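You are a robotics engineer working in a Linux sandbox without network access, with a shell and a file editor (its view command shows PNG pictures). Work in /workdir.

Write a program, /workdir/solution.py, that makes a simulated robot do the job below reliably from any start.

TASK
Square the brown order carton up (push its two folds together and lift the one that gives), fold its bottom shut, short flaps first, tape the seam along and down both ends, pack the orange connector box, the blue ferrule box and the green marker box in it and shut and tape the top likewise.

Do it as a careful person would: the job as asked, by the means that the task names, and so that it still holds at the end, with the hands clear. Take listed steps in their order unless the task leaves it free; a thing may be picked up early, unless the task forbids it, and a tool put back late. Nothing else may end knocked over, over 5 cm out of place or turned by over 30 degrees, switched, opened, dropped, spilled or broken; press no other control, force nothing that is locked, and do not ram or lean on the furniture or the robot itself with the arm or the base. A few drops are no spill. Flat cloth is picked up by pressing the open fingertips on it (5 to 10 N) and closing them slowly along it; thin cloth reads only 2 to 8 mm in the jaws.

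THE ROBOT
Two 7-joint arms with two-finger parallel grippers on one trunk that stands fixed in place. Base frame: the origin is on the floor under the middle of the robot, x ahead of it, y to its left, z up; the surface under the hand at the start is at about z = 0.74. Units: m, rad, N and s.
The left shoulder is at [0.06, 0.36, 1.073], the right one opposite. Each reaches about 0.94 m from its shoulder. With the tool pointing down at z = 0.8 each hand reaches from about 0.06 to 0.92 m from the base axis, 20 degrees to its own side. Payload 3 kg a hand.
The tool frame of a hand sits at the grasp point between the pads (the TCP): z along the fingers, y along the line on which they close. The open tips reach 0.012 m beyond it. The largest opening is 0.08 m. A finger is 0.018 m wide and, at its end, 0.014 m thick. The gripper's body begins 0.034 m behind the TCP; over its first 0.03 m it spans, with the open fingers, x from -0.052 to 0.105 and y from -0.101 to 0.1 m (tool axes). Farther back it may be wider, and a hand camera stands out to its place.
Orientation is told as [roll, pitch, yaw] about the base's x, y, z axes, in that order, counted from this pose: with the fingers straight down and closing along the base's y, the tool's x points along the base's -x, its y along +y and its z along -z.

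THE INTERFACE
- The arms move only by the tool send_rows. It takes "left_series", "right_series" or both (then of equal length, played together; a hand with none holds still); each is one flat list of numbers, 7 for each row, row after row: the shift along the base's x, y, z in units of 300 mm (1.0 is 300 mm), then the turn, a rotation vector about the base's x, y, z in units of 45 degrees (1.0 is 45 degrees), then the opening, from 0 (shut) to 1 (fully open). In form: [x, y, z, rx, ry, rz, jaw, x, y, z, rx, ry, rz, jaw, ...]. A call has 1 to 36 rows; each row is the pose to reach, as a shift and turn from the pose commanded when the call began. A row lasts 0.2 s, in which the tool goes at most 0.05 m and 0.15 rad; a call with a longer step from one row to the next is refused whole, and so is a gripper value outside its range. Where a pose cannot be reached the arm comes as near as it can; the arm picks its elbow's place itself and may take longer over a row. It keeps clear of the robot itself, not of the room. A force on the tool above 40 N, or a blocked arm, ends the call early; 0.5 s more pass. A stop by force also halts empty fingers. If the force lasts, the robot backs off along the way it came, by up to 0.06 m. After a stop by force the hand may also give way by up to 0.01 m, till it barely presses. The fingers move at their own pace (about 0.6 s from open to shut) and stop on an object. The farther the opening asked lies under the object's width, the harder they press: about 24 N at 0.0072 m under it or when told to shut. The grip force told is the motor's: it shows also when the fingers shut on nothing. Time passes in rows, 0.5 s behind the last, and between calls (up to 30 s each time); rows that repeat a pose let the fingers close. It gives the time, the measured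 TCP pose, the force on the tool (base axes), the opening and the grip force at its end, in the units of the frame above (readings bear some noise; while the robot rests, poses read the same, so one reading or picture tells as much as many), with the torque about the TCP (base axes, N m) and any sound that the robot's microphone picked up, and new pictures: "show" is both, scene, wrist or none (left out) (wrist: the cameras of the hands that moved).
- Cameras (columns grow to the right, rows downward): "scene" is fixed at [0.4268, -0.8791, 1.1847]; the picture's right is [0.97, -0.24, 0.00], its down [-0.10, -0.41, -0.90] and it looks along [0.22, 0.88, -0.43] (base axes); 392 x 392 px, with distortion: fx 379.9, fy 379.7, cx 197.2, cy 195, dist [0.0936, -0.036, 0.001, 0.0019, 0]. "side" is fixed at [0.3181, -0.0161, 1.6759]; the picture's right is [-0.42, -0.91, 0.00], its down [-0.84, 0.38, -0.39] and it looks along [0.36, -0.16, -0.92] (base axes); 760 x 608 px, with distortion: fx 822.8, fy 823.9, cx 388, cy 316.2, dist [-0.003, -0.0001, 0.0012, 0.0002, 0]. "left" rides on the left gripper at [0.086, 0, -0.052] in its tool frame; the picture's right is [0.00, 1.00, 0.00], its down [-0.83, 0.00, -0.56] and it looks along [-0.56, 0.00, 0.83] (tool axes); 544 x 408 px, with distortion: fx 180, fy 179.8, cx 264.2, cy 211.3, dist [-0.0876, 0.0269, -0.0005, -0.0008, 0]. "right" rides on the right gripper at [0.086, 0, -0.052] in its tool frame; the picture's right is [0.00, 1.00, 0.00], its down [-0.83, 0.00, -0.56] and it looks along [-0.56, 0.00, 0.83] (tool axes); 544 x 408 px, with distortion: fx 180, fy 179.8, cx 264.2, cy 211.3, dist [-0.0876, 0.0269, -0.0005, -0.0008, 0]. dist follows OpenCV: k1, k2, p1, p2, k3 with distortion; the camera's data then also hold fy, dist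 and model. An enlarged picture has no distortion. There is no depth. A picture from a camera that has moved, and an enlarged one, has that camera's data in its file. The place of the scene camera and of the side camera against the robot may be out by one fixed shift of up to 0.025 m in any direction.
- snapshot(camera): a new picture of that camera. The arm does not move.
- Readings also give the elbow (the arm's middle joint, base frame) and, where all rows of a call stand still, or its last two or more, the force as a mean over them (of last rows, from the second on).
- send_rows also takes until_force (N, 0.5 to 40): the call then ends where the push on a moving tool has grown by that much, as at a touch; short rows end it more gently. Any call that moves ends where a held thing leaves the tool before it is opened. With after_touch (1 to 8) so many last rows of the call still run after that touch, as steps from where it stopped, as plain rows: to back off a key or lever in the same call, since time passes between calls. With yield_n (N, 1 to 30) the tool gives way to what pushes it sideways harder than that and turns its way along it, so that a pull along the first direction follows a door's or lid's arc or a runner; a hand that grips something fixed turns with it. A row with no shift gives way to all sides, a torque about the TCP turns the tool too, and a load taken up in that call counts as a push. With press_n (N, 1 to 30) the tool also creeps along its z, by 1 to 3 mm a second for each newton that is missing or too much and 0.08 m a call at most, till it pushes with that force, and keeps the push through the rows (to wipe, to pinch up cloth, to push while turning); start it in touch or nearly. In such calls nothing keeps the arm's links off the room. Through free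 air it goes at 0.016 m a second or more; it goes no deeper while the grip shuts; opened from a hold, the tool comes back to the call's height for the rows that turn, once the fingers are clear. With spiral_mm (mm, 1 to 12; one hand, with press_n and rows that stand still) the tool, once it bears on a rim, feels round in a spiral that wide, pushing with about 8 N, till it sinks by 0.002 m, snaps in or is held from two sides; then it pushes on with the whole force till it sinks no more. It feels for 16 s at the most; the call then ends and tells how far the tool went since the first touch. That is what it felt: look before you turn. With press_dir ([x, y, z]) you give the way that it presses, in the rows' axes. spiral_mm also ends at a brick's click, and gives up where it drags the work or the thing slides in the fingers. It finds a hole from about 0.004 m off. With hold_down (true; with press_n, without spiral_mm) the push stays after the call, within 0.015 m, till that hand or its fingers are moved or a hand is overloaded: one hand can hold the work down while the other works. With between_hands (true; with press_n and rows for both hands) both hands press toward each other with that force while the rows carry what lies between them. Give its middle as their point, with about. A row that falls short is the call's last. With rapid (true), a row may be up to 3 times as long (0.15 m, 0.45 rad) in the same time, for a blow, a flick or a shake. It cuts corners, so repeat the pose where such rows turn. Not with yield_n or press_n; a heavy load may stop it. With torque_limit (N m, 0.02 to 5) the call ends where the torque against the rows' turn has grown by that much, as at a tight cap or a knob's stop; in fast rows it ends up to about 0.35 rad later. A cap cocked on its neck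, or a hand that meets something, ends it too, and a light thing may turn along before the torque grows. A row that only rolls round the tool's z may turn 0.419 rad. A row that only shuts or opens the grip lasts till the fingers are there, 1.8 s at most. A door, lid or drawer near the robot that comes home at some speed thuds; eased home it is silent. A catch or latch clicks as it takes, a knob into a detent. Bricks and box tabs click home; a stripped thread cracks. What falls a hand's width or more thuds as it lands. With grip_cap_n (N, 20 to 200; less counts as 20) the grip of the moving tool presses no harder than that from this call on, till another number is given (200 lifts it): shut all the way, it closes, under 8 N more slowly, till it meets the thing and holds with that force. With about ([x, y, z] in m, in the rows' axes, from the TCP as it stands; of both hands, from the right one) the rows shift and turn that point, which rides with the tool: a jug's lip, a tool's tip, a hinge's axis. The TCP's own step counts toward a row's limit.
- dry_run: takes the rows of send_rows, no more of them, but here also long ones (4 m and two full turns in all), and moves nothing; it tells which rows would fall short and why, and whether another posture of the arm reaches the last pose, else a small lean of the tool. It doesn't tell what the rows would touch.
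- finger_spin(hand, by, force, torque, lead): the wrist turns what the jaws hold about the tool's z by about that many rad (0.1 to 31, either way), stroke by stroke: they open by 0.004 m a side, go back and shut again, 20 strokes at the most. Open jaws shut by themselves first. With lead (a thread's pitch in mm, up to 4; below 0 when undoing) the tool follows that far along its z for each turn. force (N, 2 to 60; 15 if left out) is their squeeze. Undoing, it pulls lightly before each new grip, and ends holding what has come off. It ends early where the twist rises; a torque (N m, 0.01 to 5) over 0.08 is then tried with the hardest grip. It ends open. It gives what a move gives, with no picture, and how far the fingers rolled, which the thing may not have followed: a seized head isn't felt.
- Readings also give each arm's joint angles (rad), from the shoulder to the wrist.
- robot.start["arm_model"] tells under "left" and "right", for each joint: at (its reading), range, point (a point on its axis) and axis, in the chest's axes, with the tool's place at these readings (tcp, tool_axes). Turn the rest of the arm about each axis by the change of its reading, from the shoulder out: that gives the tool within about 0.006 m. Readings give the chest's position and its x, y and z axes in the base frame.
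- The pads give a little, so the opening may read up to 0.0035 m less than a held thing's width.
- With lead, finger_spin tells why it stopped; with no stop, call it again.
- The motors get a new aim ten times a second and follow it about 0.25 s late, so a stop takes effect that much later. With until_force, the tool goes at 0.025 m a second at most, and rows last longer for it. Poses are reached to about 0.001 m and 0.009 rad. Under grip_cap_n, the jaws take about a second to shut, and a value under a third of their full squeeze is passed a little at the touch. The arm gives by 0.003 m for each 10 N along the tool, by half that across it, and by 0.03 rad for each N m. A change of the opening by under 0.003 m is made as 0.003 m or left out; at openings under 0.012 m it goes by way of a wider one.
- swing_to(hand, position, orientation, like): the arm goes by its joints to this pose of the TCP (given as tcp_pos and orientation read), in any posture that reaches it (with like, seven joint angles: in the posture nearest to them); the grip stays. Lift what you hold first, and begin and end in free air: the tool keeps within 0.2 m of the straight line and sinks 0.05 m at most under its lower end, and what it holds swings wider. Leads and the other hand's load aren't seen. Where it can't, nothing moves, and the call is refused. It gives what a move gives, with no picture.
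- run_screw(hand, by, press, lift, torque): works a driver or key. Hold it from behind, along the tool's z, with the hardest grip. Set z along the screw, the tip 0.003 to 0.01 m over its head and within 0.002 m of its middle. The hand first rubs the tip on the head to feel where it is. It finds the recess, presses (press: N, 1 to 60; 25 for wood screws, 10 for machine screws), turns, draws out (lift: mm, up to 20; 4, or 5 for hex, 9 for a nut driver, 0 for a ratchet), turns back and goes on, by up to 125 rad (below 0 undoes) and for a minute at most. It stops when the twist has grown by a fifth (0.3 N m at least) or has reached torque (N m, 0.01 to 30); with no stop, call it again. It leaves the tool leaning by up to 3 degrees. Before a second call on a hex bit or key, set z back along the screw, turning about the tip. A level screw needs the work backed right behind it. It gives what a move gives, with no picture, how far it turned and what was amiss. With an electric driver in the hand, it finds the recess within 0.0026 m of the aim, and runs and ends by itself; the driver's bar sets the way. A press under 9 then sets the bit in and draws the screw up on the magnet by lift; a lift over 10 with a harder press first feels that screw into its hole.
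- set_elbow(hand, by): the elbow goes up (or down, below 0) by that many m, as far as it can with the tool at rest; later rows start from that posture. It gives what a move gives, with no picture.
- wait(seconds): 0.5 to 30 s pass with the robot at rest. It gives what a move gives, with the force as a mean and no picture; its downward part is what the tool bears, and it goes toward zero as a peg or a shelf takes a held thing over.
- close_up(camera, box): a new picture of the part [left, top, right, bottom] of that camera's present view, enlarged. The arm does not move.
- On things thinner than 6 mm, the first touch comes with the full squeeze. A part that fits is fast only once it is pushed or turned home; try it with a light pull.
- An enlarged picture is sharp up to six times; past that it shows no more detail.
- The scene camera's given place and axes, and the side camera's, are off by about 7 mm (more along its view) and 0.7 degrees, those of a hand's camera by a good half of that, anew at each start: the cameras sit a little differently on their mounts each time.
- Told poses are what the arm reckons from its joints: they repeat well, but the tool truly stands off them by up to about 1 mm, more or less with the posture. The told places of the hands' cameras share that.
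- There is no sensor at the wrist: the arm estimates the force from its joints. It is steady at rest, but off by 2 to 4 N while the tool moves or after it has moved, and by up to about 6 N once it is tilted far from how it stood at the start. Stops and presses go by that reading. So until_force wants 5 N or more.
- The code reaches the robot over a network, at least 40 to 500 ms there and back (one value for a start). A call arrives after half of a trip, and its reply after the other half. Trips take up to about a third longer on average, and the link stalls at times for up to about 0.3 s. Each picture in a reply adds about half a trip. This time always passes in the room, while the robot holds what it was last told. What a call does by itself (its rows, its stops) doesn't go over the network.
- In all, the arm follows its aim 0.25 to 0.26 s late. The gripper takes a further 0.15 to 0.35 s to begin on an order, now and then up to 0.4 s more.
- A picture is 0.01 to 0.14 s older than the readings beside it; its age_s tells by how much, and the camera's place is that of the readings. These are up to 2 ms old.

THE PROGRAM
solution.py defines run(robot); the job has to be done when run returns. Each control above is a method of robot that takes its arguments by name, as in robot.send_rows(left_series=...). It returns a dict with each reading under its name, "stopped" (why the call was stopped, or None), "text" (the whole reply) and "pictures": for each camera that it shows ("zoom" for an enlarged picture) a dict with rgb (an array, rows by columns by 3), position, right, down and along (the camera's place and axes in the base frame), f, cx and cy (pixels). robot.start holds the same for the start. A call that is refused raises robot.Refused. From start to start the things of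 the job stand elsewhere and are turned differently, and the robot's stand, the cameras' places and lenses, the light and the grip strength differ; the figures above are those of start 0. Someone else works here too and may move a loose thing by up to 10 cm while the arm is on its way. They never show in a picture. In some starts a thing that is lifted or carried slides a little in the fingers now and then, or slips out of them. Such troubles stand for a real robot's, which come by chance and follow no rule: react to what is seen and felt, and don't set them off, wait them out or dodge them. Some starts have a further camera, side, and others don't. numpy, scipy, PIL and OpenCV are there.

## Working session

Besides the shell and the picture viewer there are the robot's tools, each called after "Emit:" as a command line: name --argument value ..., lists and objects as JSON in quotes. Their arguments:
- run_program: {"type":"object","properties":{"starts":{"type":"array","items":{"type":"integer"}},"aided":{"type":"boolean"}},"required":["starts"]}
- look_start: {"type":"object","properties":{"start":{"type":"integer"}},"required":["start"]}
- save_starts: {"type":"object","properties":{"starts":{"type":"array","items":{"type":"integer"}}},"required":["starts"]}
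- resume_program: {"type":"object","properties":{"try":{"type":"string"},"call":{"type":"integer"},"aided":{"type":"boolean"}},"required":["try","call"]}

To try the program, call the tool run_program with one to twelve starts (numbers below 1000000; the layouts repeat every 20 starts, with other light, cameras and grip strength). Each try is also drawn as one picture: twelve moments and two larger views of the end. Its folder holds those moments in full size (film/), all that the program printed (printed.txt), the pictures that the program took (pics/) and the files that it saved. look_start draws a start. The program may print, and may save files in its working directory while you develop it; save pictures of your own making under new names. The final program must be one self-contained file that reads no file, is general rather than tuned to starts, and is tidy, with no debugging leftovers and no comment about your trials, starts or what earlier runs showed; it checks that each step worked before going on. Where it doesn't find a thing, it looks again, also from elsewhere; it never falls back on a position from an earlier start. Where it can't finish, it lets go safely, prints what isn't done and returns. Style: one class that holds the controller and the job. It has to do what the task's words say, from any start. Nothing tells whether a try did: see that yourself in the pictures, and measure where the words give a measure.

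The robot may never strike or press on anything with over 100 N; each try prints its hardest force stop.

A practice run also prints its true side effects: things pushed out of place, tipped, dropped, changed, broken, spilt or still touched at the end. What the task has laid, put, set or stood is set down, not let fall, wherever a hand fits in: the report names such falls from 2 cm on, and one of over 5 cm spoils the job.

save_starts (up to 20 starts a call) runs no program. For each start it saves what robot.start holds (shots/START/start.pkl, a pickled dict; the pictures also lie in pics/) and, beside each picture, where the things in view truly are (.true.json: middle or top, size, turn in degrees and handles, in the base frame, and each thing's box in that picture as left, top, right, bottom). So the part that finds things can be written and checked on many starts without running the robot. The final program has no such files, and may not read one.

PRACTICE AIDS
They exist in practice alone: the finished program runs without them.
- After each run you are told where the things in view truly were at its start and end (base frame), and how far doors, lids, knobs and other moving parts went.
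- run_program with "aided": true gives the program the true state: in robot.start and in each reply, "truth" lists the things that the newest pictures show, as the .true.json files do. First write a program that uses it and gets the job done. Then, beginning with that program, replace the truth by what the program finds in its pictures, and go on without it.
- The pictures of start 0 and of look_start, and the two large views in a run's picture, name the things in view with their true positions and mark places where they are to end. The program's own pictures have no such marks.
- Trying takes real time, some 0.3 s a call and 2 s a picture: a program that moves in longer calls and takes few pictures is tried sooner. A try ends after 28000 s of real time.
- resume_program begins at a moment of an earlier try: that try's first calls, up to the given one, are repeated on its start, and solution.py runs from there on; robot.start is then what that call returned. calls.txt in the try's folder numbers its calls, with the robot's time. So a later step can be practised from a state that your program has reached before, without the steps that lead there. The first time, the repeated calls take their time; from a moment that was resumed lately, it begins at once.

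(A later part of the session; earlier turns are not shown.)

View /workdir/v.png

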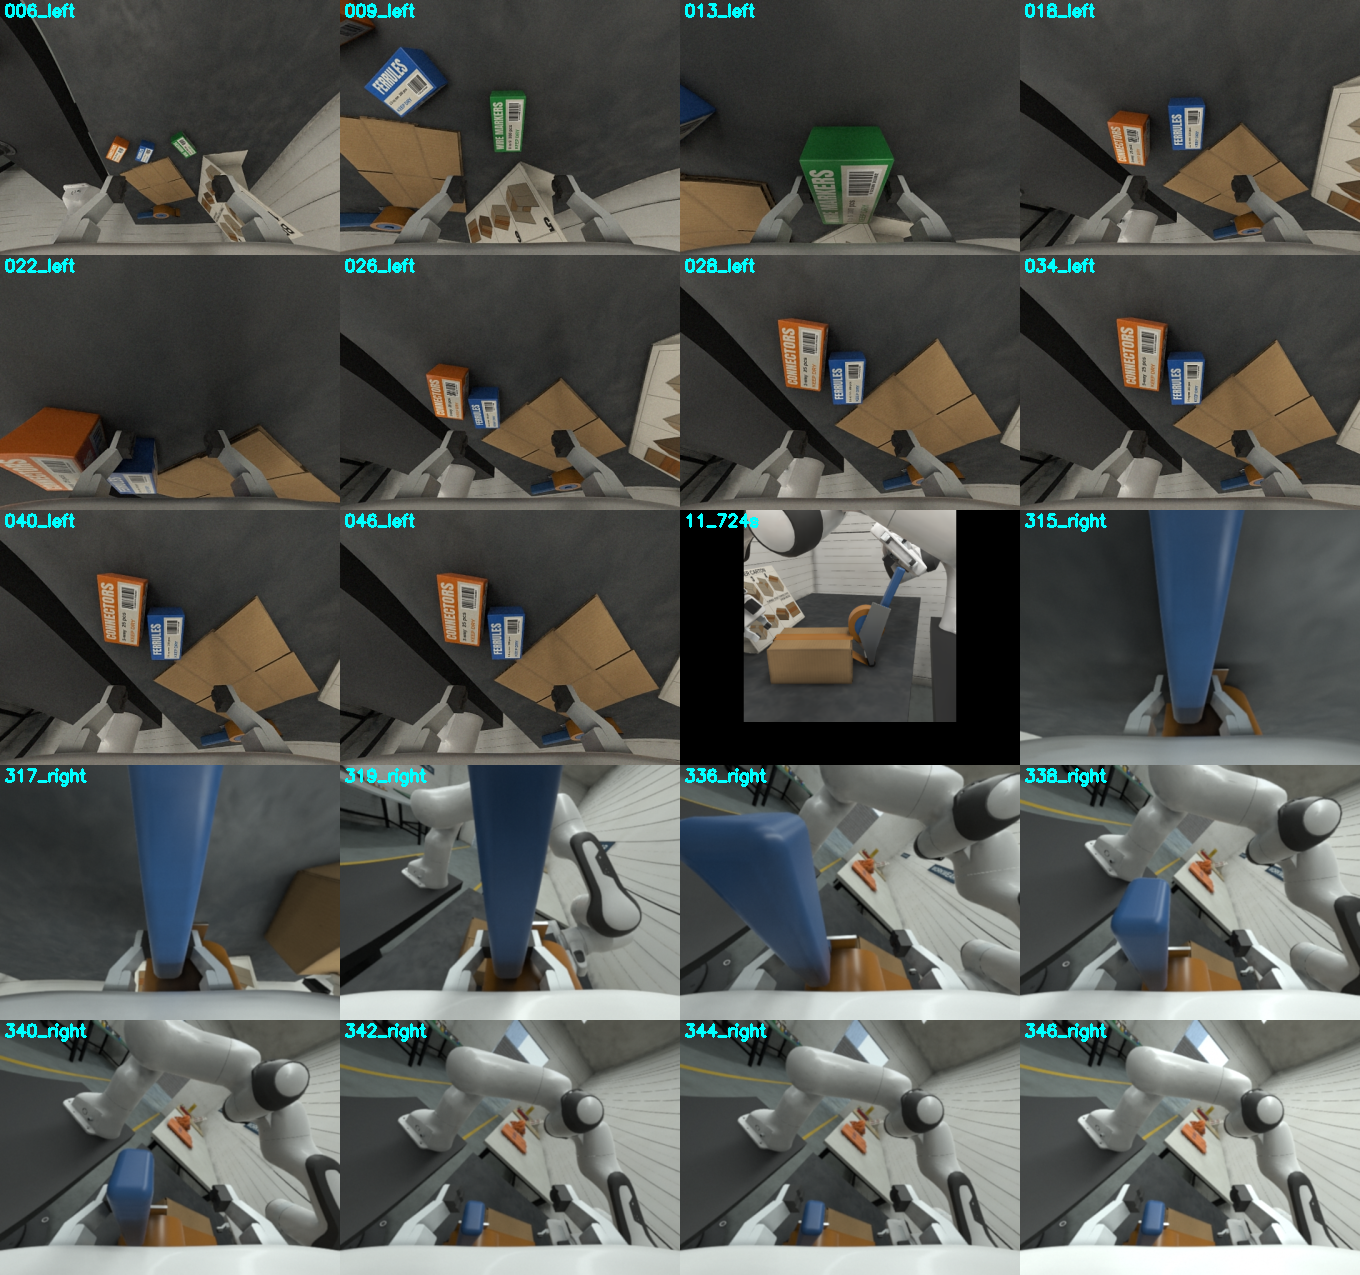

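```bash
cd /workdir; ls; wc -l src/*.py; cat mkf.sh mkt.sh; cat src/job.py
```

```text
__pycache__
dev
lg
lgs
m.py
m_scene.png
m_side.png
mk.sh
mkf.sh
mkt.sh
mont.py
pics
rect.py
runs
shots
solution.py
src
src_058
src_067
src_084
src_086
start0
summ.py
v.png
v2.png
vw
w.png
  133 src/ctrl.py
  127 src/head.py
  560 src/job.py
  132 src/look.py
  226 src/see.py
  121 src/truth.py
 1299 total
#!/bin/bash
cd /workdir; cat src/head.py src/see.py src/ctrl.py src/look.py src/job.py > solution.py; python3 -m py_compile solution.py
#!/bin/bash
cd /workdir; ./mk.sh src/head.py src/see.py src/ctrl.py src/look.py src/job.py src/truth.py "$@"

    # ---------------------------------------------------------------- the small boxes

    def pick_box(self, name, least_lean):
        """Takes a box across its width with the left hand, looking again on the way down; returns place and lean."""
        for attempt in range(6):
            centre, heading = self.boxes[name]
            x, y, _ = centre - SHOULDERS['left']
            lean = np.interp(np.hypot(x, y), (0.25, 0.35), (30, 0))    # the arm cannot fold up any nearer
            handy = np.degrees(np.arctan2(y, x)) if lean else -75
            heading = handy + wrap(heading - handy, 180)
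            hold = leaning(-along(heading), lean, 1)
            back = hold[:, 2] * -0.13
            level = max(back[2], self.aim['left'][0][2] - TABLE)
            self.move([to(over(centre + back, level), hold, 1), to(centre + back)])
            self.find_box(name)
            (centre, seen), (_, width, height), lean = self.boxes[name], self.sizes[name], max(lean, least_lean)
            if np.linalg.norm(self.aim['left'][0] - centre - back) > 0.03:
                continue
            grip = centre + Z * (height - np.interp(lean, (0, 17), (0.011, 0.002)))
            jaw = (width + (0.015 if attempt < 2 else 0.009)) / OPENING
            self.move([to(centre + Z * (height + 0.028), leaning(-along(heading + wrap(seen - heading, 180)), lean, 1), jaw)])
            if self.reach('left', grip) and self.box_between_fingers(name):
                self.move([to(jaw=0)])
                if abs(self.width('left') - width) < 0.008:
                    return grip, lean
            self.move([to(jaw=jaw), to(grip + Z * 0.1)])
        raise RuntimeError('could not take the ' + name)

    def carry_box(self, name, path):
        """Leads the held box along a path and tells whether it stayed in the hand; if not, finds it."""
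        try:
            self.move(path)
            return True
        except InterruptedError:
            self.boxes[name] = over(self.aim['left'][0]), self.boxes[name][1]
            self.move([to(over(self.aim['left'][0], 0.3), jaw=1)])
            self.find_box(name)
            return False

    def park_box(self, name):
        def room(place):
            return min(np.linalg.norm(place - centre) for other, (centre, _) in self.boxes.items() if other != name)

        grip, lean = self.pick_box(name, 0)
        place = next((place for place in PARKING if room(place) > 0.075), max(PARKING, key=room))
        goal = place + Z * (grip[2] - TABLE + 0.001)
        self.boxes[name] = place, -90
        return self.carry_box(name, [to(grip + Z * 0.05), to(goal + Z * 0.05, leaning(Y, lean, 1)), to(goal + Z * 0.008),
                                     to(goal, pace=SLOW), to(jaw=0.88), to(goal + Z * 0.09)])

    def clear_work_place(self):
        for name in sorted(BOXES, key=lambda name: np.linalg.norm(self.boxes[name][0] - PARKING[1])):
            self.repeat(partial(self.park_box, name), 'could not set the %s aside' % name)

    # ---------------------------------------------------------------- squaring up

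    def lay_flat_carton(self):
        """Slides the flat carton before the robot, with the fold that gives to the right."""
        def press(inward, part, height, pace):
            spot = turn(Z, swing * part) @ inward
            return to(self.centre + (FLAT_PLACE - self.centre) * part - spot * reach + Z * (height + 0.012),
                      leaning(spot, 0), 0, pace)

        for _ in range(7):
            self.find_flat_carton()
            swing = wrap(-90 - self.heading)
            if abs(swing) < 4 and np.linalg.norm(self.centre - FLAT_PLACE) < 0.02:
                return
            swing = np.clip(swing, -50, 50)
            inward = along(-90 - swing / 2)
            reach = 1 / np.max(np.abs(turn(Z, -self.heading) @ inward)[:2] / (FLAT_HALF - 0.035))
            self.move_both(press, inward, (0, 0.09, FAST), (0, 0.02, FAST), (0, 0.007, CREEP),
                           (0.5, 0.007, EASY), (1, 0.007, EASY), (1, 0.06, FAST))
            self.centre, self.heading = FLAT_PLACE, self.heading + swing
        raise RuntimeError('could not slide the flat carton into place')

    def square_up(self):
        """Pushes the folds together, lifts the one that gives and folds it past square to tire the creases."""
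        self.lay_flat_carton()
        right = along(self.heading)
        floor = self.centre - right * 0.08    # middle of the wall that stays on the table

        def stop(place, height, lean, pace=FAST):
            return tip_at(floor + right * place + Z * height, leaning(right, lean), pace=pace)

        def fold(place, height, lean, pace=FAST):
            return tip_at(floor + right * place + Z * height, leaning(-right, lean), pace=pace)

        def lift(angle, bite, sag, lean, pace=SLOW):
            sin, cos = np.sin(np.radians(angle)), np.cos(np.radians(angle))
            return fold(0.11 + 0.16 * cos - bite, 0.003 + 0.16 * sin - sag, lean, pace)

        self.move([stop(-0.125, 0.06, 0), stop(-0.122, 0.015, 1), stop(-0.122, 0.0037, 1, CREEP),
                   stop(-0.105, 0.0037, 8, 0.003)],
                  [fold(0.285, 0.06, 0), fold(0.282, 0.015, 8), fold(0.282, 0.008, 8), fold(0.263, 0.008, 8)])
        self.move([to()] * 5 + [stop(-0.108, 0.009, 20), stop(-0.11, 0.015, 33), to()],
                  [lift(8, 0.007, 0, 8), lift(15, 0.005, 0.001, 8), lift(25, 0.002, 0.002, 8), lift(35, 0, 0.003, 8),
                   lift(45, -0.002, 0.004, 8), lift(60, -0.003, 0.005, 0), lift(75, -0.004, 0.006, -8),
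                   lift(88, -0.005, 0.006, -17)])
        self.move([stop(-0.2, 0.05, 30), stop(-0.25, 0.18, 10)])
        self.move(right=[*(lift(angle, -0.005, 0.005, -17, 0.012) for angle in (100, 115, 126)),
                         *(lift(angle, -0.012, 0.001, -17, EASY) for angle in (115, 100, 85)),
                         lift(70, -0.012, 0.001, -10, EASY), lift(60, -0.03, -0.04, 0, BRISK)])
        self.centre = floor + right * 0.01
        found = self.fit_carton(self.overlook(self.centre, 0.33), sleeve_model, (60,), (15,))
        return found is not None and found[0] > 45

    # ---------------------------------------------------------------- handling the carton

    def axes(self, height=0.0):
        """The carton's middle at a height, its long axis (away from the robot) and its short one (to the left)."""
        return self.centre + Z * height, along(self.heading), along(self.heading + 90)

    @staticmethod
    def clamp(axis, inward, middle, half, roll, lean, pace=FAST):
        """A hand lying nearly level against a wall, rolled about the axis between the hands."""
        return tip_at(middle - inward * half, leaning(inward, lean, 1, turn(axis, roll) @ -Z), 1, pace)

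    def level_hands(self, axis, middle):
        """Brings both hands, lying nearly level, to either side above a point."""
        for hand, side in zip(HANDS, (1, -1)):
            self.swing(hand, *self.clamp(axis, side * axis, middle + Z * 0.1, 0.19, 45, 65)[:2], LEVEL_HAND)

    def stand_up(self):
        """Squeezes the lying sleeve square and stands it on its top flaps."""
        right = along(self.heading)
        middle, goal = self.centre + Z * 0.09, FLAT_PLACE + (0.03, 0.06, 0.1315)
        shift, clamp = goal - middle, partial(self.clamp, right)
        self.level_hands(right, middle)
        self.move_both(clamp, right, (middle + Z * 0.01, 0.16, 45, 77),
                       (middle, 0.14, 45, 77, EASY), (middle, 0.11, 45, 77, CREEP))
        self.carry(middle, [to(Z * 0.04, pace=EASY), to(Z * 0.08, turn(right, -30), pace=0.02),
                            to(shift / 2 + Z * 0.06, turn(right, -60), pace=0.02),
                            to(shift + Z * 0.02, turn(right, -90), pace=0.02), to(shift + Z * 0.004, pace=SLOW)], 15)
        self.move_both(clamp, right, (goal, 0.109, -45, 77, 0.003), (goal, 0.122, -45, 77, CREEP),
                       (goal, 0.17, -45, 77), (goal + Z * 0.12, 0.2, -45, 50))
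        self.centre, self.heading = on_table((*goal[:2], self.heading + 180))
        self.height = FLAP + DEPTH + 0.0055
        self.find_carton(0, 0)

    def turn_by_flap(self):
        """Takes the carton by its near long flap, which still stands up, and turns it to the work place."""
        def flap(part, rise, pace):
            heading = self.heading + (WORK_HEADING - self.heading) * part
            centre = self.centre + (WORK_PLACE - self.centre) * part
            return to(centre + along(heading + 90) * HALF_SHORT + Z * (self.height + FLAP - 0.022 + rise),
                      upright(heading - 180), pace=pace)

        self.move([to(*flap(0, 0.06, FAST)[:2], 0.6), flap(0, 0, BRISK), to(jaw=0)], [to(REST['right'])])
        turned = self.width('left') > 0.001
        with suppress(InterruptedError):
            if turned:
                self.move([flap(0, 0.003, FAST), *(flap(part, 0.003, EASY) for part in (0.25, 0.5, 0.75, 1)), flap(1, 0, FAST)])
        self.move([to(jaw=0.6), to(self.aim['left'][0] + Z * 0.06)])
        if turned:
            position, rotation, _ = self.aim['left']
            self.heading = np.degrees(np.arctan2(rotation[1, 0], rotation[0, 0]))
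            self.centre = over(position) - along(self.heading + 90) * HALF_SHORT
        self.find_carton(0, 0)
        return np.linalg.norm(self.centre - WORK_PLACE) < 0.035 and abs(self.heading - WORK_HEADING) < 12

    def shift(self, place):
        """Cages two opposite corners in the open fingers and slides the carton toward a place and the work heading."""
        swing = WORK_HEADING - self.heading
        if np.linalg.norm(self.centre - place) < 0.02 and abs(swing) < 7:
            return True
        swing /= 1 + abs(swing) // 105
        half = np.array([HALF_LONG, HALF_SHORT, 0]) + BOARD / 2

        def cage(signs, part, gap, rise, pace):
            rotation = turn(Z, self.heading + swing * part)
            corner = self.centre + (place - self.centre) * part + rotation @ (signs * half)
            inward = -rotation @ signs / np.sqrt(2)
            return to(corner + inward * (0.031 - gap) + Z * (self.height - 0.014 + rise), leaning(inward, 0), 1, pace)

        corners = [np.array([x, y, 0]) for x in (1, -1) for y in (1, -1)]
        leftmost = max(corners, key=lambda signs: Y @ turn(Z, self.heading + swing / 2) @ (signs * half))
        self.move_both(cage, leftmost, (0, 0.016, 0.1, FAST), (0, 0.016, 0, BRISK), (0, 0.001, 0, CREEP),
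                       *((part, 0.001, 0, EASY) for part in np.arange(1, 7) / 6), (1, 0.012, 0, SLOW), (1, 0.016, 0.1, FAST))
        self.centre, self.heading = place, self.heading + swing
        self.find_carton(*self.flaps[:2])
        return False

    def slide_carton(self, place):
        self.repeat(partial(self.shift, place), 'could not slide the carton into place', 6)

    def turn_over(self):
        """Rolls the carton onto its far end and on onto its taped bottom."""
        middle, ahead, left = self.axes(0.125)
        right, clamp = -left, partial(self.clamp, -left)

        def roll(middle, goal):
            shift = goal - middle
            self.carry(middle, [to(Z * 0.03, pace=EASY), to(Z * 0.055, turn(right, -30), pace=0.02),
                                to(shift / 2 + Z * 0.058, turn(right, -60), pace=0.02),
                                to(shift + Z * 0.02, turn(right, -90), pace=0.02),
                                to(shift + Z * 0.004, pace=SLOW)], 12)

        self.level_hands(right, middle)
        self.move_both(clamp, right, (middle, 0.13, 45, 77),
                       (middle, 0.1, 45, 77, EASY), (middle, 0.081, 45, 77, CREEP))
        on_end = PACK_PLACE + Z * 0.1145
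        roll(middle, on_end)
        middle, goal = on_end - ahead * 0.012 + Z * 0.015, PACK_PLACE + Z * 0.071 + ahead * 0.015
        self.move_both(clamp, right, (on_end, 0.08, -45, 77, 0.003), (on_end, 0.1, -45, 77, CREEP))
        self.adopt_pose(HANDS)
        self.move_both(clamp, right, (on_end + Z * 0.02, 0.11, -45, 77), (middle + Z * 0.02, 0.11, 22, 77),
                       (middle + Z * 0.02, 0.11, 90, 77), (middle, 0.1, 90, 77, EASY), (middle, 0.081, 90, 77, CREEP))
        roll(middle, goal)
        self.move_both(clamp, right, (goal, 0.08, 0, 77, 0.003), (goal, 0.1, 0, 77, CREEP), (goal, 0.13, 0, 77),
                       (goal + Z * 0.18, 0.19, -30, 50))
        self.centre, self.height = PACK_PLACE, DEPTH + 0.008
        self.find_carton(0, 0)

    # ---------------------------------------------------------------- the flaps

    def long_flap(self, inward, angle, radius, pace=SLOW):
        """A waypoint with both fingertips on the outside of a long flap."""
        hinge, rotation = self.centre + Z * (self.height - 0.0045) - inward * HALF_SHORT, leaning(inward, 40)
        return to(on_flap(hinge, inward, angle, radius, 0.0135) - rotation[:, 2] * 0.003, rotation, 1, pace)

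    def bend_flaps(self, waypoints, axis, way, short, long):
        """Both hands bend the two flaps across an axis, till the short and the long flaps stand about as given."""
        for _ in range(3):
            try:
                self.move_both(waypoints, -self.axes()[axis], *way)
            except RuntimeError:
                self.retreat()
            self.find_carton(short, long)
            if max(abs(self.flaps - (short, long) * 2)) < 20:
                return
        raise RuntimeError('the flaps do not stay as they are bent')

    def press_long_flaps(self, *approach):
        """Creases both long flaps down; they spring back half way."""
        self.bend_flaps(self.long_flap, 2, [*approach, (75, 0.055), (90, 0.055), (90, 0.055),
                                            (60, 0.056, 0.02), (30, 0.06, 0.02), (0, 0.13, FAST)], 90, 43)

    def fold_bottom(self):
        """Folds the short flaps in, so far that they stay down, and then the long flaps over them."""
        def short_flap(inward, angle, radius, lean=12, pace=SLOW):
            fingers = leaning(inward, lean)[:, 2]
            tip = on_flap(self.centre + Z * (self.height - 0.0085) - inward * HALF_LONG, inward, angle, radius, 0.01)
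            return to(tip + leaning(inward, lean)[:, 0] * 0.047 - fingers * 0.004,
                      frame(fingers, np.cross(inward, Z)), 1, pace)

        way = [(-30, 0.11, 12, FAST), (-15, 0.06, 12, BRISK), (0, 0.06), (30, 0.058), (60, 0.05), (90, 0.045), (110, 0.042),
< truncated lines 288-314 >
...(self.height)
        hold = top + left * 0.04
        reach = [(-50, 0.15, FAST), (-75, 0.11, FAST)]
        rise = [(-72, 0.062, EASY), (-45, 0.06), (-20, 0.06), (0, 0.06), (20, 0.06), (40, 0.058), (60, 0.056), (72, 0.055)]
        self.move([to(hold + Z * 0.14, frame(-Z, left), 1), to(hold + Z * 0.07), to(hold + Z * 0.006, pace=SLOW)],
                  [self.long_flap(left, *setting) for setting in reach])
        self.move(right=[self.long_flap(left, *setting) for setting in rise])
        self.move([to(hold + left * 0.015 + Z * 0.1, pace=BRISK), *(self.long_flap(-left, *setting) for setting in reach + rise)])
        self.press_long_flaps()

    # ---------------------------------------------------------------- packing

    def pack_box(self, name, lean, place, height):
        """Sets a box on the carton's floor; the hand leans to clear the end walls."""
        floor, ahead, left = self.axes()
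        offset = self.boxes[name][0] - floor
        if abs(offset @ ahead) < HALF_LONG and abs(offset @ left) < HALF_SHORT:
            print('the %s slipped out of the fingers into the carton' % name)
            return True
        grip, held = self.pick_box(name, 17)
        goal = floor + ahead * place + left * 0.005 + Z * (height + self.sizes[name][2] - BOXES[name][2])
        hold = turn(left, -lean) @ leaning(left, held, 1)
        return self.carry_box(name, [
            to(grip + Z * 0.05), to(over(grip, 0.21)), to(goal + Z * 0.16, hold), to(goal + Z * 0.03),
            to(goal + Z * 0.01, pace=SLOW), to(goal, pace=CREEP), *[to(jaw=self.sizes[name][1] / OPENING + 0.11)] * 5,
            to(goal - hold[:, 2] * 0.02, pace=EASY), to(goal + Z * 0.2)])

    def pack(self):
        self.spread_top()
        self.move(right=[to(REST['right'], upright())])
        for name, *setting in PACKING:
            self.repeat(partial(self.pack_box, name, *setting), 'could not pack the ' + name)
        missing = set(BOXES) - self.boxes_inside(self.find_carton(-44, -44))
        if missing:
            raise RuntimeError('not in the carton: ' + ', '.join(missing))

    # ---------------------------------------------------------------- the tape gun

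    def gun_grip(self):
        """Where the fingers take the gun as it lies, and the same point in the gun's frame."""
        (centre, heading), grip = self.gun, np.array(GUN_LIES[self.gun_lie][-1])
        return centre + turn(Z, heading) @ grip + Z * GUN_HALF_WIDTH, grip

    def over_gun(self, hand):
        """Looks at the gun from above its handle; tells whether it still lies as it did."""
        place, heading = self.gun_grip()[0], self.gun[1]
        self.move(**{hand: [to(place + Z * 0.17, upright(heading), 1)]})
        self.find_gun(hand)
        return np.linalg.norm(self.gun_grip()[0] - place) < 0.03 and abs(wrap(self.gun[1] - heading)) < 30

    def take_gun(self, hand):
        """Takes the gun by its handle or, if it stands on edge, by its top; tells whether the hand has it."""
        if not self.over_gun(hand):
            return False
        (place, grip), jaw = self.gun_grip(), 1 if 'edge' in self.gun_lie else 0.6
        self.move(**{hand: [to(place + Z * 0.055, upright(self.gun[1]), jaw)]})
        if self.reach(hand, place) and self.grip_gun(hand, grip):
            self.gun_home = self.gun_home or self.gun
            return True
        self.move(**{hand: [*[to(jaw=jaw)] * 3, to(place + Z * 0.1)]})
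        return False

    def grip_gun(self, hand, grip):
        self.move(**{hand: [to(jaw=0)]})
        self.gun_in_hand = grip, GUN_HOLD
        return -0.004 < self.width(hand) - HANDLE_WIDTH < (0.04 if 'edge' in self.gun_lie else 0.004)

    def gun_at(self, roller, rotation, pace=FAST):
        """A waypoint that brings the gun's roller to a point, with the gun's axes as given."""
        grip, hold = self.gun_in_hand
        return to(roller + rotation @ (grip - ROLLER), rotation @ hold, pace=pace)

    def on_seam(self, place, height, pitch, pace=FAST, aside=0.0):
        """The roller by the seam: `place` counts toward the robot, and at pitch 90 the nose is down."""
        top, ahead, left = self.axes(self.height)
        nose = turn(left, -pitch) @ -ahead
        return self.gun_at(top - ahead * place - left * aside + Z * height, frame(-left, nose), pace)

    def lay_gun_down(self, hand, centre, heading, *way, tilt=0):
        """Sets the gun on the table; one that stood on edge is tilted so far that it settles on a face."""
        rotation, jaw = turn(Z, heading) @ turn(X, tilt), min(self.width(hand) / OPENING + 0.33, 1)
        roller = centre + rotation @ (ROLLER + Z * GUN_HALF_WIDTH) + Z * GUN_HALF_WIDTH * np.sin(np.radians(tilt))
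        self.move(**{hand: [*way, self.gun_at(roller + Z * 0.03, rotation, BRISK)]})
        self.reach(hand, self.gun_at(roller + Z * 0.002, rotation)[0], 15)
        self.move(**{hand: [*[to(jaw=jaw)] * 3, self.gun_at(roller + rotation @ Z * 0.12, rotation)]})
        self.gun = centre, heading

    def put_gun_back(self):
        self.lay_gun_down('right', *self.gun_home, to(GUN_WAY, upright(self.gun_home[1])))

    def pass_gun(self):
        """The left hand, which holds the gun from its wrong face, hands it to the right one nose down."""
        grip = HAND_OVER + Z * 0.033
        self.move([to(GUN_WAY, upright(45)), to(HAND_OVER, frame(-Y, Z))])
        self.move(right=[to(grip - Y * 0.2, frame(Y, Z), 0.8), to(grip - Y * 0.06), to(grip, pace=EASY)])
        if not self.grip_gun('right', GUN_GRIP - X * 0.052):
            raise RuntimeError('could not pass the tape gun on')
        self.move([*[to(jaw=0.8)] * 5, to(HAND_OVER + Y * 0.1, pace=BRISK), to(REST['left'], upright())])
        self.gun_lie = 'right face'

    def make_room_for_gun(self):
        """Slides the carton aside if the gun lies so near it that a hand could not come down there."""
        floor, _, left = self.axes()
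        if (floor - self.gun_grip()[0]) @ left < HALF_SHORT + 0.14:
            self.find_carton(90, 90)
            self.slide_carton(SIDE_PLACE)

    def gun_is_home(self):
        """Tells whether the gun lies as it was found; if not, brings it nearer to that.

        The left hand helps where the gun lies on its wrong face, too near for the right arm or turned away from it.
        """
        place, heading = self.gun_grip()[0], wrap(self.gun[1] - 30) + 30
        handy = self.gun_lie != 'wrong face' and heading > -55 and np.linalg.norm(place - SHOULDERS['right']) > 0.31
        hand = 'right' if handy or heading > 40 or place[1] < -0.4 else 'left'
        if hand == 'left':
            self.move([to(HAND_OVER)], [to(MAKE_WAY, upright())])
            self.untwist(*HANDS)
        elif not self.over_gun(hand):
            return False
        (centre, heading), home = self.gun, self.gun_home
        if self.gun_lie == 'right face' and np.linalg.norm(centre - home[0]) < 0.025 and abs(wrap(heading - home[1])) < 15:
            return True
        if self.take_gun(hand):
            with self.minding_gun():
                lifted = self.aim[hand][0] + Z * 0.03
                self.move(**{hand: [to(lifted, pace=BRISK), to(np.minimum(lifted, GUN_SPOT + (0.06, 0, 1)), pace=BRISK)]})
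                if (hand, self.gun_lie) == ('left', 'wrong face'):
                    self.pass_gun()
                    self.put_gun_back()
                elif (hand, self.gun_lie) == ('right', 'right face'):
                    self.lay_gun_down(hand, *home)
                else:
                    self.lay_gun_down(hand, GUN_SPOT, 0, tilt=50 if hand == 'right' and 'edge' in self.gun_lie else 0)
        if hand == 'left':
            self.move([to(over(self.aim[hand][0], 0.34)), to(REST[hand], upright())])
            self.untwist(*HANDS)
        return False

    @contextmanager
    def minding_gun(self):
        """If the gun slips out of a hand, takes both hands clear and looks where it fell."""
        try:
            yield
        except InterruptedError as slip:
            below = over(self.aim['left' if 'left hand' in str(slip) else 'right'][0])
            self.move(*([to(self.aim[hand][0] + (0, side * 0.06, 0.1), jaw=1), to(REST[hand], upright())]
                        for hand, side in zip(HANDS, (1, -1))))
            self.untwist(*HANDS)
            self.gun = below, self.gun[1]
            self.find_gun('right')
            self.make_room_for_gun()

    # ---------------------------------------------------------------- taping

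    def hold_flaps(self):
        """The left hand presses both long flaps down at the far end, a finger on each."""
        top, ahead, _ = self.axes(self.height)
        self.swing('left', top + ahead * 0.098 + Z * 0.17, leaning(-ahead, 45), ELBOW_OUT)
        self.move([to(top + ahead * 0.098 + Z * height, None, jaw, pace) for height, jaw, pace in (
            (0.058, 1, FAST), (0.032, 0.85, SLOW), (0.017, 0.7, SLOW), (0.008, 0.6, CREEP))])

    def roller_on_seam(self):
        """Where the roller is, as place and height in the terms of on_seam."""
        top, ahead, _ = self.axes(self.height)
        (position, rotation, _), (grip, hold) = self.aim['right'], self.gun_in_hand
        roller = position + rotation @ hold.T @ (ROLLER - grip)
        return (top - roller) @ ahead, (roller - top)[2]

    def bring_gun(self, allowed):
        """Carries the gun gently to the carton's side; lays it back if it tips farther than allowed in the fingers."""
        self.repeat(partial(self.take_gun, 'right'), 'could not take the tape gun')
        lifted, at_first = self.aim['right'][0] + Z * 0.04, self.handle_in_fingers()
        for way in ([to(lifted, pace=SLOW), to(GUN_WAY, pace=0.02)], [self.on_seam(0.05, 0.045, 115, EASY, 0.15)]):
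            self.move(right=way)
            rise, tip = self.handle_in_fingers() - at_first
            self.gun_in_hand = GUN_GRIP - turn(Y, -tip) @ Z * rise, turn(Y, -tip) @ GUN_HOLD
            if tip > allowed:
                self.put_gun_back()
                self.move(right=[to(REST['right'], upright())])
                self.untwist('right')
                return False
        return True

    def tape_along(self):
        """Rolls tape on from beyond the seam's middle to its near end."""
        seam = self.on_seam
        self.move(right=[seam(0.02, 0.04, 112), seam(-0.025, 0.033, 112, BRISK), seam(-0.025, 0.026, 112, SLOW)])
        self.move(right=[to()] * 14 + [seam(0.005, 0.026, 97, SLOW), seam(EDGE - 0.009, 0.026, 97, SLOW)],
                  press_n=11, press_dir=[0, 0, -1])
        self.gun_in_hand[0][0] -= self.roller_on_seam()[1] - ROLLER_RADIUS

    def tape_down(self):
        """Leads the tape round the edge and down the near wall while the left hand backs the far one, and cuts it."""
        top, ahead, _ = self.axes(self.height)
        seam, normal = self.on_seam, along(self.heading + self.skew)

        def back(gap, height, pace):
            return tip_at(top + ahead * (EDGE + gap) + Z * height, leaning(-normal, 45), pace=pace)

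        def corner(angle, radius):
            sin, cos = np.sin(np.radians(angle)), np.cos(np.radians(angle))
            return seam(EDGE + radius * sin, radius * cos, 97 + 69 * angle / 90, CREEP)

        self.move([to(), to(self.aim['left'][0] + Z * 0.02, pace=EASY), back(0.014, 0.014, EASY), back(0.012, -0.024, EASY),
                   back(0.001, -0.024, CREEP)],
                  [corner(0, 0.013), corner(30, 0.014), corner(60, 0.015), corner(90, 0.016)])
        self.adopt_pose(['right'])
        self.move(right=[seam(EDGE + 0.017, -0.009, 166, CREEP)])
        self.move(right=[to()] * 15 + [seam(EDGE + 0.017, -LEG, 166, 0.004), to()],
                  press_n=13, press_dir=[float(number) for number in normal])
        wall = self.roller_on_seam()[0] + 0.003
        for last in (129, 121, 113):
            self.move(right=[*(seam(wall, -LEG, last + more) for more in (16, 8, 0)), to()])
            if 'snap' in self.heard:
                break
        self.move([back(0.015, -0.024, EASY), back(0.015, 0.1, FAST)],
                  [seam(0.15, -LEG, 130, EASY), seam(0.15, 0.01, 105), seam(0.08, 0.02, 120, aside=0.17)])
        self.adopt_pose(HANDS)

    def tape_near_half(self):
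        """Lays one strip and puts the gun back; tells whether the strip shows on the seam and the wall."""
        self.slide_carton(WORK_PLACE)
        self.move(right=[to(REST['right'])])
        self.hold_flaps()
        with self.minding_gun():
            if any(map(self.bring_gun, (6, 8, 10, 20))):
                self.tape_along()
                self.tape_down()
                self.put_gun_back()
        self.repeat(self.gun_is_home, 'could not put the tape gun back', 10)
        self.move(right=[to(REST['right'], upright())])
        self.slide_carton(WORK_PLACE)
        return self.near_half_taped(self.find_carton(90, 90, back=0.08)[1:])

    def tape(self):
        """One strip toward each end, with a half turn of the carton between them; they overlap in the middle."""
        for half_turn in (0, 180):
            self.heading += half_turn
            self.repeat(self.tape_near_half, 'the tape does not stick', 6)

    # ---------------------------------------------------------------- the whole job

    @staticmethod
    def repeat(step, complaint, tries=4):
        """Repeats a step till it tells that it has worked."""
        if not any(step() for _ in range(tries)):
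            raise RuntimeError(complaint)

    def erect(self):
        self.survey()
        self.clear_work_place()
        self.repeat(self.square_up, 'the carton does not open')
        self.stand_up()
        self.repeat(self.turn_by_flap, 'could not turn the carton to the work place')

    def let_go(self):
        """Sets down what the hands hold and takes them clear."""
        for hand in HANDS:
            with suppress(*self.failures):
                self.adopt_pose([hand])
                if self.holds(hand):
                    if hand == 'right':
                        self.move(right=[to(self.aim[hand][0] + Z * 0.05, pace=EASY)])
                        self.put_gun_back()
                    else:
                        self.reach(hand, over(self.aim[hand][0], 0.02))
        with suppress(*self.failures):
            self.retreat()

    def run(self):
        steps = [('square the carton up', self.erect), ('fold the bottom', self.fold_bottom), ('tape the bottom', self.tape),
                 ('turn the carton over', self.turn_over), ('pack the boxes', self.pack),
                 ('fold the top', self.fold_top), ('tape the top', self.tape)]
        for index, (_, step) in enumerate(steps):
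            try:
                step()
            except self.failures as trouble:
                self.let_go()
                print('Stopped: %s. Not done: %s.' % (trouble, ', '.join(name for name, _ in steps[index:])))
                return
        print('The carton is packed and taped.')


def run(robot):
    CartonPacker(robot).run()
```

```bash
cd /workdir; cat src/head.py src/ctrl.py
```

```text
"""Squares a folding carton up, tapes its bottom, packs three boxes into it and tapes its top.

Everything is found in the pictures of the two hand cameras, by fitting shape models to them.
Lengths are in metres and angles in degrees, in the robot's base frame.
"""
import re
from contextlib import contextmanager, suppress
from functools import partial
from itertools import product

import cv2
import numpy as np
from scipy.ndimage import binary_closing
from scipy.spatial.transform import Rotation
from scipy.stats import theilslopes

HANDS = ('left', 'right')
X, Y, Z = np.eye(3)
TABLE = 0.74
FAST, BRISK, EASY, SLOW, CREEP = 0.048, 0.03, 0.016, 0.009, 0.005    # way of the tool in one row
ROW_TURN = 0.145                                                     # turn in one row (rad)
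OPENING = 0.08

# The carton, from its middle to the middle of its walls' board.
HALF_LONG, HALF_SHORT, FLAP, BOARD = 0.112, 0.082, 0.08, 0.004
DEPTH, EDGE = 0.1, HALF_LONG + BOARD / 2
LEG = 0.046    # how far the tape goes down an end wall
FLAT_HALF, SLOT = np.array([0.19, 0.13]), -0.03
BOXES = {'green marker box': (0.1, 0.048, 0.032),
         'blue ferrule box': (0.08, 0.05, 0.036),
         'orange connector box': (0.09, 0.052, 0.04)}
# In the order of packing: the hand's lean, the place along the carton and the hand's height at letting go.
PACKING = (('green marker box', 30, 0.06, 0.049), ('blue ferrule box', -25, -0.05, 0.053),
           ('orange connector box', 0, 0.003, 0.054))

# The tape gun in its own frame: x from the handle to the nose, z along the roller.
GUN_HALF_WIDTH, HANDLE_WIDTH, ROLLER_RADIUS = 0.029, 0.022, 0.0125
GUN_GRIP, ROLL, ROLLER = np.array([(-0.037, -0.017, -0.002), (0.0364, 0.0093, 0), (0.14, -0.05, 0)])
# How it may lie: its turn about its length, its pitch, the height of its middle and the place for the fingers.
GUN_LIES = {'right face': (0, 0, 0.029, GUN_GRIP),
            'wrong face': (180, -4, 0.027, (-0.056, 0.017, -0.008)),
            'edge, roll up': (90, -7, 0.046, (0.035, 0, 0.061)),
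            'edge, nose up': (-90, -20, 0.048, (0.037, 0, 0.061)),
            'edge, handle up': (-90, 49, 0.087, (-0.076, 0, 0.17))}

# Places that both arms reach well.
FLAT_PLACE = np.array([0.47, 0.02, TABLE])
WORK_PLACE, WORK_HEADING = np.array([0.5, 0.12, TABLE]), 12
PACK_PLACE, SIDE_PLACE = np.array([0.465, 0.11, TABLE]), np.array([0.48, 0.25, TABLE])
REST = {'left': np.array([0.45, 0.28, 1.08]), 'right': np.array([0.45, -0.28, 1.08])}
MAKE_WAY, HAND_OVER = np.array([0.44, -0.66, 1.08]), np.array([0.47, -0.18, 1.08])
GUN_WAY, GUN_SPOT = np.array([0.44, -0.25, TABLE + 0.15]), np.array([0.44, -0.26, TABLE])
SHOULDERS = {'left': np.array([0.06, 0.36, TABLE]), 'right': np.array([0.06, -0.36, TABLE])}    # seen from above
WRIST_MIDDLE = {'left': -70, 'right': 70}    # the yaw at which the last joint is in mid-range
ELBOW_OUT = (-0.2, 0.8, 0.6, 1.5, 0.0, 1.6, -2.5)    # joint angles, the same for either arm
LEVEL_HAND = (0.3, 0.4, -0.2, 2.4, 1.8, 1.4, -0.5)
PARKING = [np.array([x, 0.325, TABLE]) for x in (0.8, 0.72, 0.64)]
LEFT_SIDE, RIGHT_SIDE = (0.52, 0.18), (0.52, -0.5)    # middles of the table that each hand serves
OUTLOOK = {'left': ((0.3, -0.05, 0), (0.7, 0.45, 2)), 'right': ((0.3, -0.65, 0), (0.6, -0.05, 2))}

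# How far a guess may be off: a thing's x, y and heading; a camera's place and turn (rad) on its mount.
SPREADS, MOUNT_SPREADS = (0.02, 0.02, 15), (0.002, 0.002, 0.005, 0.004, 0.004, 0.004)


def turn(axis, degrees):
    return Rotation.from_rotvec(np.asarray(axis) * np.radians(degrees)).as_matrix()


def rotvec(rotation):
    return Rotation.from_matrix(rotation).as_rotvec()


def along(heading):
    return turn(Z, heading) @ X


def over(point, height=0.0):
    """The point at a height over the table that lies straight above or below a given one."""
    return np.array([point[0], point[1], TABLE + height])


def wrap(angle, period=360):
    return (angle + period / 2) % period - period / 2


def frame(z, x):
    return np.column_stack([x, np.cross(z, x), z])


def upright(yaw=0):
    """The tool with its fingers down; at yaw 0 they close along y and the camera is behind."""
    return frame(-Z, -along(yaw))


def leaning(toward, lean, camera=-1, down=-Z):
    """The tool with its fingers tipped from `down` to `toward`; camera=1 puts the camera ahead."""
    sin, cos = np.sin(np.radians(lean)), np.cos(np.radians(lean))
    return frame(toward * sin + down * cos, camera * (toward * cos - down * sin))


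def wrist_turn(hand, start, goal):
    """The turn from one attitude of the tool to another; a wide one goes the way round that the wrist allows."""
    swing = rotvec(goal @ start.T)
    if abs(swing[2]) > 2.3:
        yaw = wrap(np.degrees(np.arctan2(-start[1, 0], -start[0, 0])) - WRIST_MIDDLE[hand])
        if abs(yaw + np.degrees(swing[2])) > 180:
            return swing * (1 - 2 * np.pi / np.linalg.norm(swing))
    return swing


def to(position=None, rotation=None, jaw=None, pace=FAST):
    """A waypoint; what is left out stays as it was."""
    return position, rotation, jaw, pace


def tip_at(point, rotation, camera=-1, pace=FAST):
    """A waypoint that puts the leading edge of the open fingertips on a point."""
    return to(point - rotation @ (0.009 * camera, 0, 0.012), rotation, 1, pace)


def on_flap(hinge, inward, angle, radius, gap):
    """A point over the outer face of a flap that is folded inward from upright by `angle`."""
    sin, cos = np.sin(np.radians(angle)), np.cos(np.radians(angle))
    return hinge + inward * (radius * sin - gap * cos) + Z * (radius * cos + gap * sin)


GUN_HOLD = upright(0)    # the tool's axes in the gun's frame


class CartonPacker:
    """Controller and job. A step that fails raises RuntimeError, a slip InterruptedError."""

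    def __init__(self, robot):
        self.robot = robot
        self.reading = robot.start
        self.heard = ''
        self.aim = {hand: (*self.pose(hand), 1.0) for hand in HANDS}
        self.failures = RuntimeError, InterruptedError, robot.Refused
        self.mounts = {hand: np.zeros(6) for hand in HANDS}
        self.boxes, self.sizes = {}, dict(BOXES)    # where each box is, and its size as it lies
        self.gun = self.gun_home = self.gun_in_hand = None
        self.gun_lie = 'right face'
        self.centre = self.heading = self.height = None    # of the carton
        self.skew, self.flaps = 0, np.zeros(4)      # how far its ends are off square, and its flaps' angles

    # ---------------------------------------------------------------- controller

    def pose(self, hand):
        rotation = Rotation.from_euler('xyz', self.reading[hand + '_orientation']).as_matrix()
        return np.array(self.reading[hand + '_tcp_pos']), rotation @ upright()

    def width(self, hand):
        return self.reading[hand + '_grip_width']

    def holds(self, hand):
        return self.width(hand) > 0.015 and self.reading[hand + '_grasp_force'] > 10

    def adopt_pose(self, hands):
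        """Takes the measured pose for the commanded one, as the robot does after a stop or a press."""
        for hand in hands:
            self.aim[hand] = (*self.pose(hand), self.aim[hand][2])

    def send(self, series, **options):
        holding = [hand for hand in series if self.holds(hand)]
        self.reading = self.robot.send_rows(**{hand + '_series': rows for hand, rows in series.items()}, **options)
        text, stopped = self.reading['text'], self.reading['stopped']
        self.heard += ' '.join(line for line in text.splitlines() if line.startswith('heard'))
        if stopped or 'press_n' in options or 'out of reach' in text:
            self.adopt_pose(series)
        if stopped and ('left the tool' in stopped or not all(map(self.holds, holding))):
            raise InterruptedError(stopped)
        if stopped and 'until_force' not in options:
            raise RuntimeError(stopped)

    @staticmethod
    def rows_through(starts, paths):
        """Straight rows through each path's waypoints; all paths pass their n-th waypoint together."""
        now, rows = dict(starts), {key: [] for key in paths}
        for index in range(max(map(len, paths.values()))):
            legs, count = {}, 1
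            for key, path in paths.items():
                *goal, pace = path[index] if index < len(path) else to()
                goal = [old if new is None else new for old, new in zip(now[key], goal)]
                legs[key] = goal[0] - now[key][0], wrist_turn(key, now[key][1], goal[1]), goal[2]
                need = max(np.linalg.norm(legs[key][0]) / pace, np.linalg.norm(legs[key][1]) / ROW_TURN)
                count = max(count, int(np.ceil(need - 1e-6)))
            for key, (shift, swing, jaw) in legs.items():
                position, rotation, _ = now[key]
                rows[key] += [(position + shift * part, Rotation.from_rotvec(swing * part).as_matrix() @ rotation, jaw)
                              for part in np.arange(1, count + 1) / count]
                now[key] = rows[key][-1]
        return rows

    @staticmethod
    def as_series(rows, start):
        return [float(number) for position, rotation, jaw in rows
                for number in (*(position - start[0]) / 0.3, *rotvec(rotation @ start[1].T) / (np.pi / 4), jaw)]

    def move(self, left=(), right=(), **options):
        """Leads the hands through their waypoints; after a stop they go on only if they feel that the way is free."""
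        paths = {hand: path for hand, path in zip(HANDS, (left, right)) if path}
        self.heard = ''
        while any(paths.values()):
            rows = self.rows_through(self.aim, paths)
            count = min(36, *map(len, rows.values()))
            for hand in paths:
                turned = [np.linalg.norm(rotvec(row[1] @ self.aim[hand][1].T)) for row in rows[hand][:count]]
                count = next((index for index in range(1, count) if turned[index] > 2.9), count)
            series = {hand: self.as_series(rows[hand][:count], self.aim[hand]) for hand in paths}
            self.aim.update({hand: rows[hand][count - 1] for hand in paths})
            try:
                self.send(series, **options)
            except RuntimeError as stop:
                count = int(re.search(r'row (\d+)|$', str(stop))[1] or 0)
                if options or not count:
                    raise
                self.move(**{hand: [to(*rows[hand][count - 1])] for hand in paths}, until_force=20)
                if self.reading['stopped']:
                    raise
            paths = {hand: [to(*row) for row in rows[hand][count:]] for hand in paths}

    def reach(self, hand, position, force=10):
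        """Goes to a position feeling its way; tells whether it got there without a touch."""
        self.move(**{hand: [to(position, pace=EASY)]}, until_force=force)
        return not self.reading['stopped']

    def move_both(self, waypoints, inward, *settings):
        """Mirror-image moves: waypoints(inward, *setting) for the left hand, with -inward for the right."""
        self.move(*([waypoints(side * inward, *setting) for setting in settings] for side in (1, -1)))

    def retreat(self):
        """Opens both hands and draws them back and up."""
        def way(position, rotation, _):
            clear = position - rotation[:, 2] * 0.04
            return [*[to(jaw=1)] * 4, to(clear, pace=EASY), to(over(clear, max(clear[2] - TABLE, 0.36)), pace=BRISK)]

        self.move(*(way(*self.aim[hand]) for hand in HANDS))

    def carry(self, middle, path, force):
        """Carries what is clamped between the hands; the path shifts and turns its middle."""
        start = (np.zeros(3), np.eye(3), 1.0)
        series = self.as_series(self.rows_through({'middle': start}, {'middle': path})['middle'], start)
        self.send({hand: series for hand in HANDS}, between_hands=True, press_n=force,
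                  about=[float(number) for number in middle - self.pose('right')[0]])

    def swing(self, hand, position, rotation, posture):
        """Goes to a pose in free air by the joints, ending near the given posture."""
        self.reading = self.robot.swing_to(
            hand=hand, position=[float(number) for number in position], like=list(posture),
            orientation=[float(number) for number in Rotation.from_matrix(rotation @ upright().T).as_euler('xyz')])
        self.adopt_pose([hand])
        if self.reading['stopped']:
            raise RuntimeError(self.reading['stopped'])

    def untwist(self, *hands):
        """Straight moves slowly wind the upper arm round; this brings the elbow back over the arm."""
        for hand in hands:
            joints = self.reading[hand + '_joint angles']
            if abs(joints[2]) > 0.4:
                self.swing(hand, *self.aim[hand][:2], (joints[0] + joints[2], 0, 0, 2.3, 0, 0.9, joints[6]))
```

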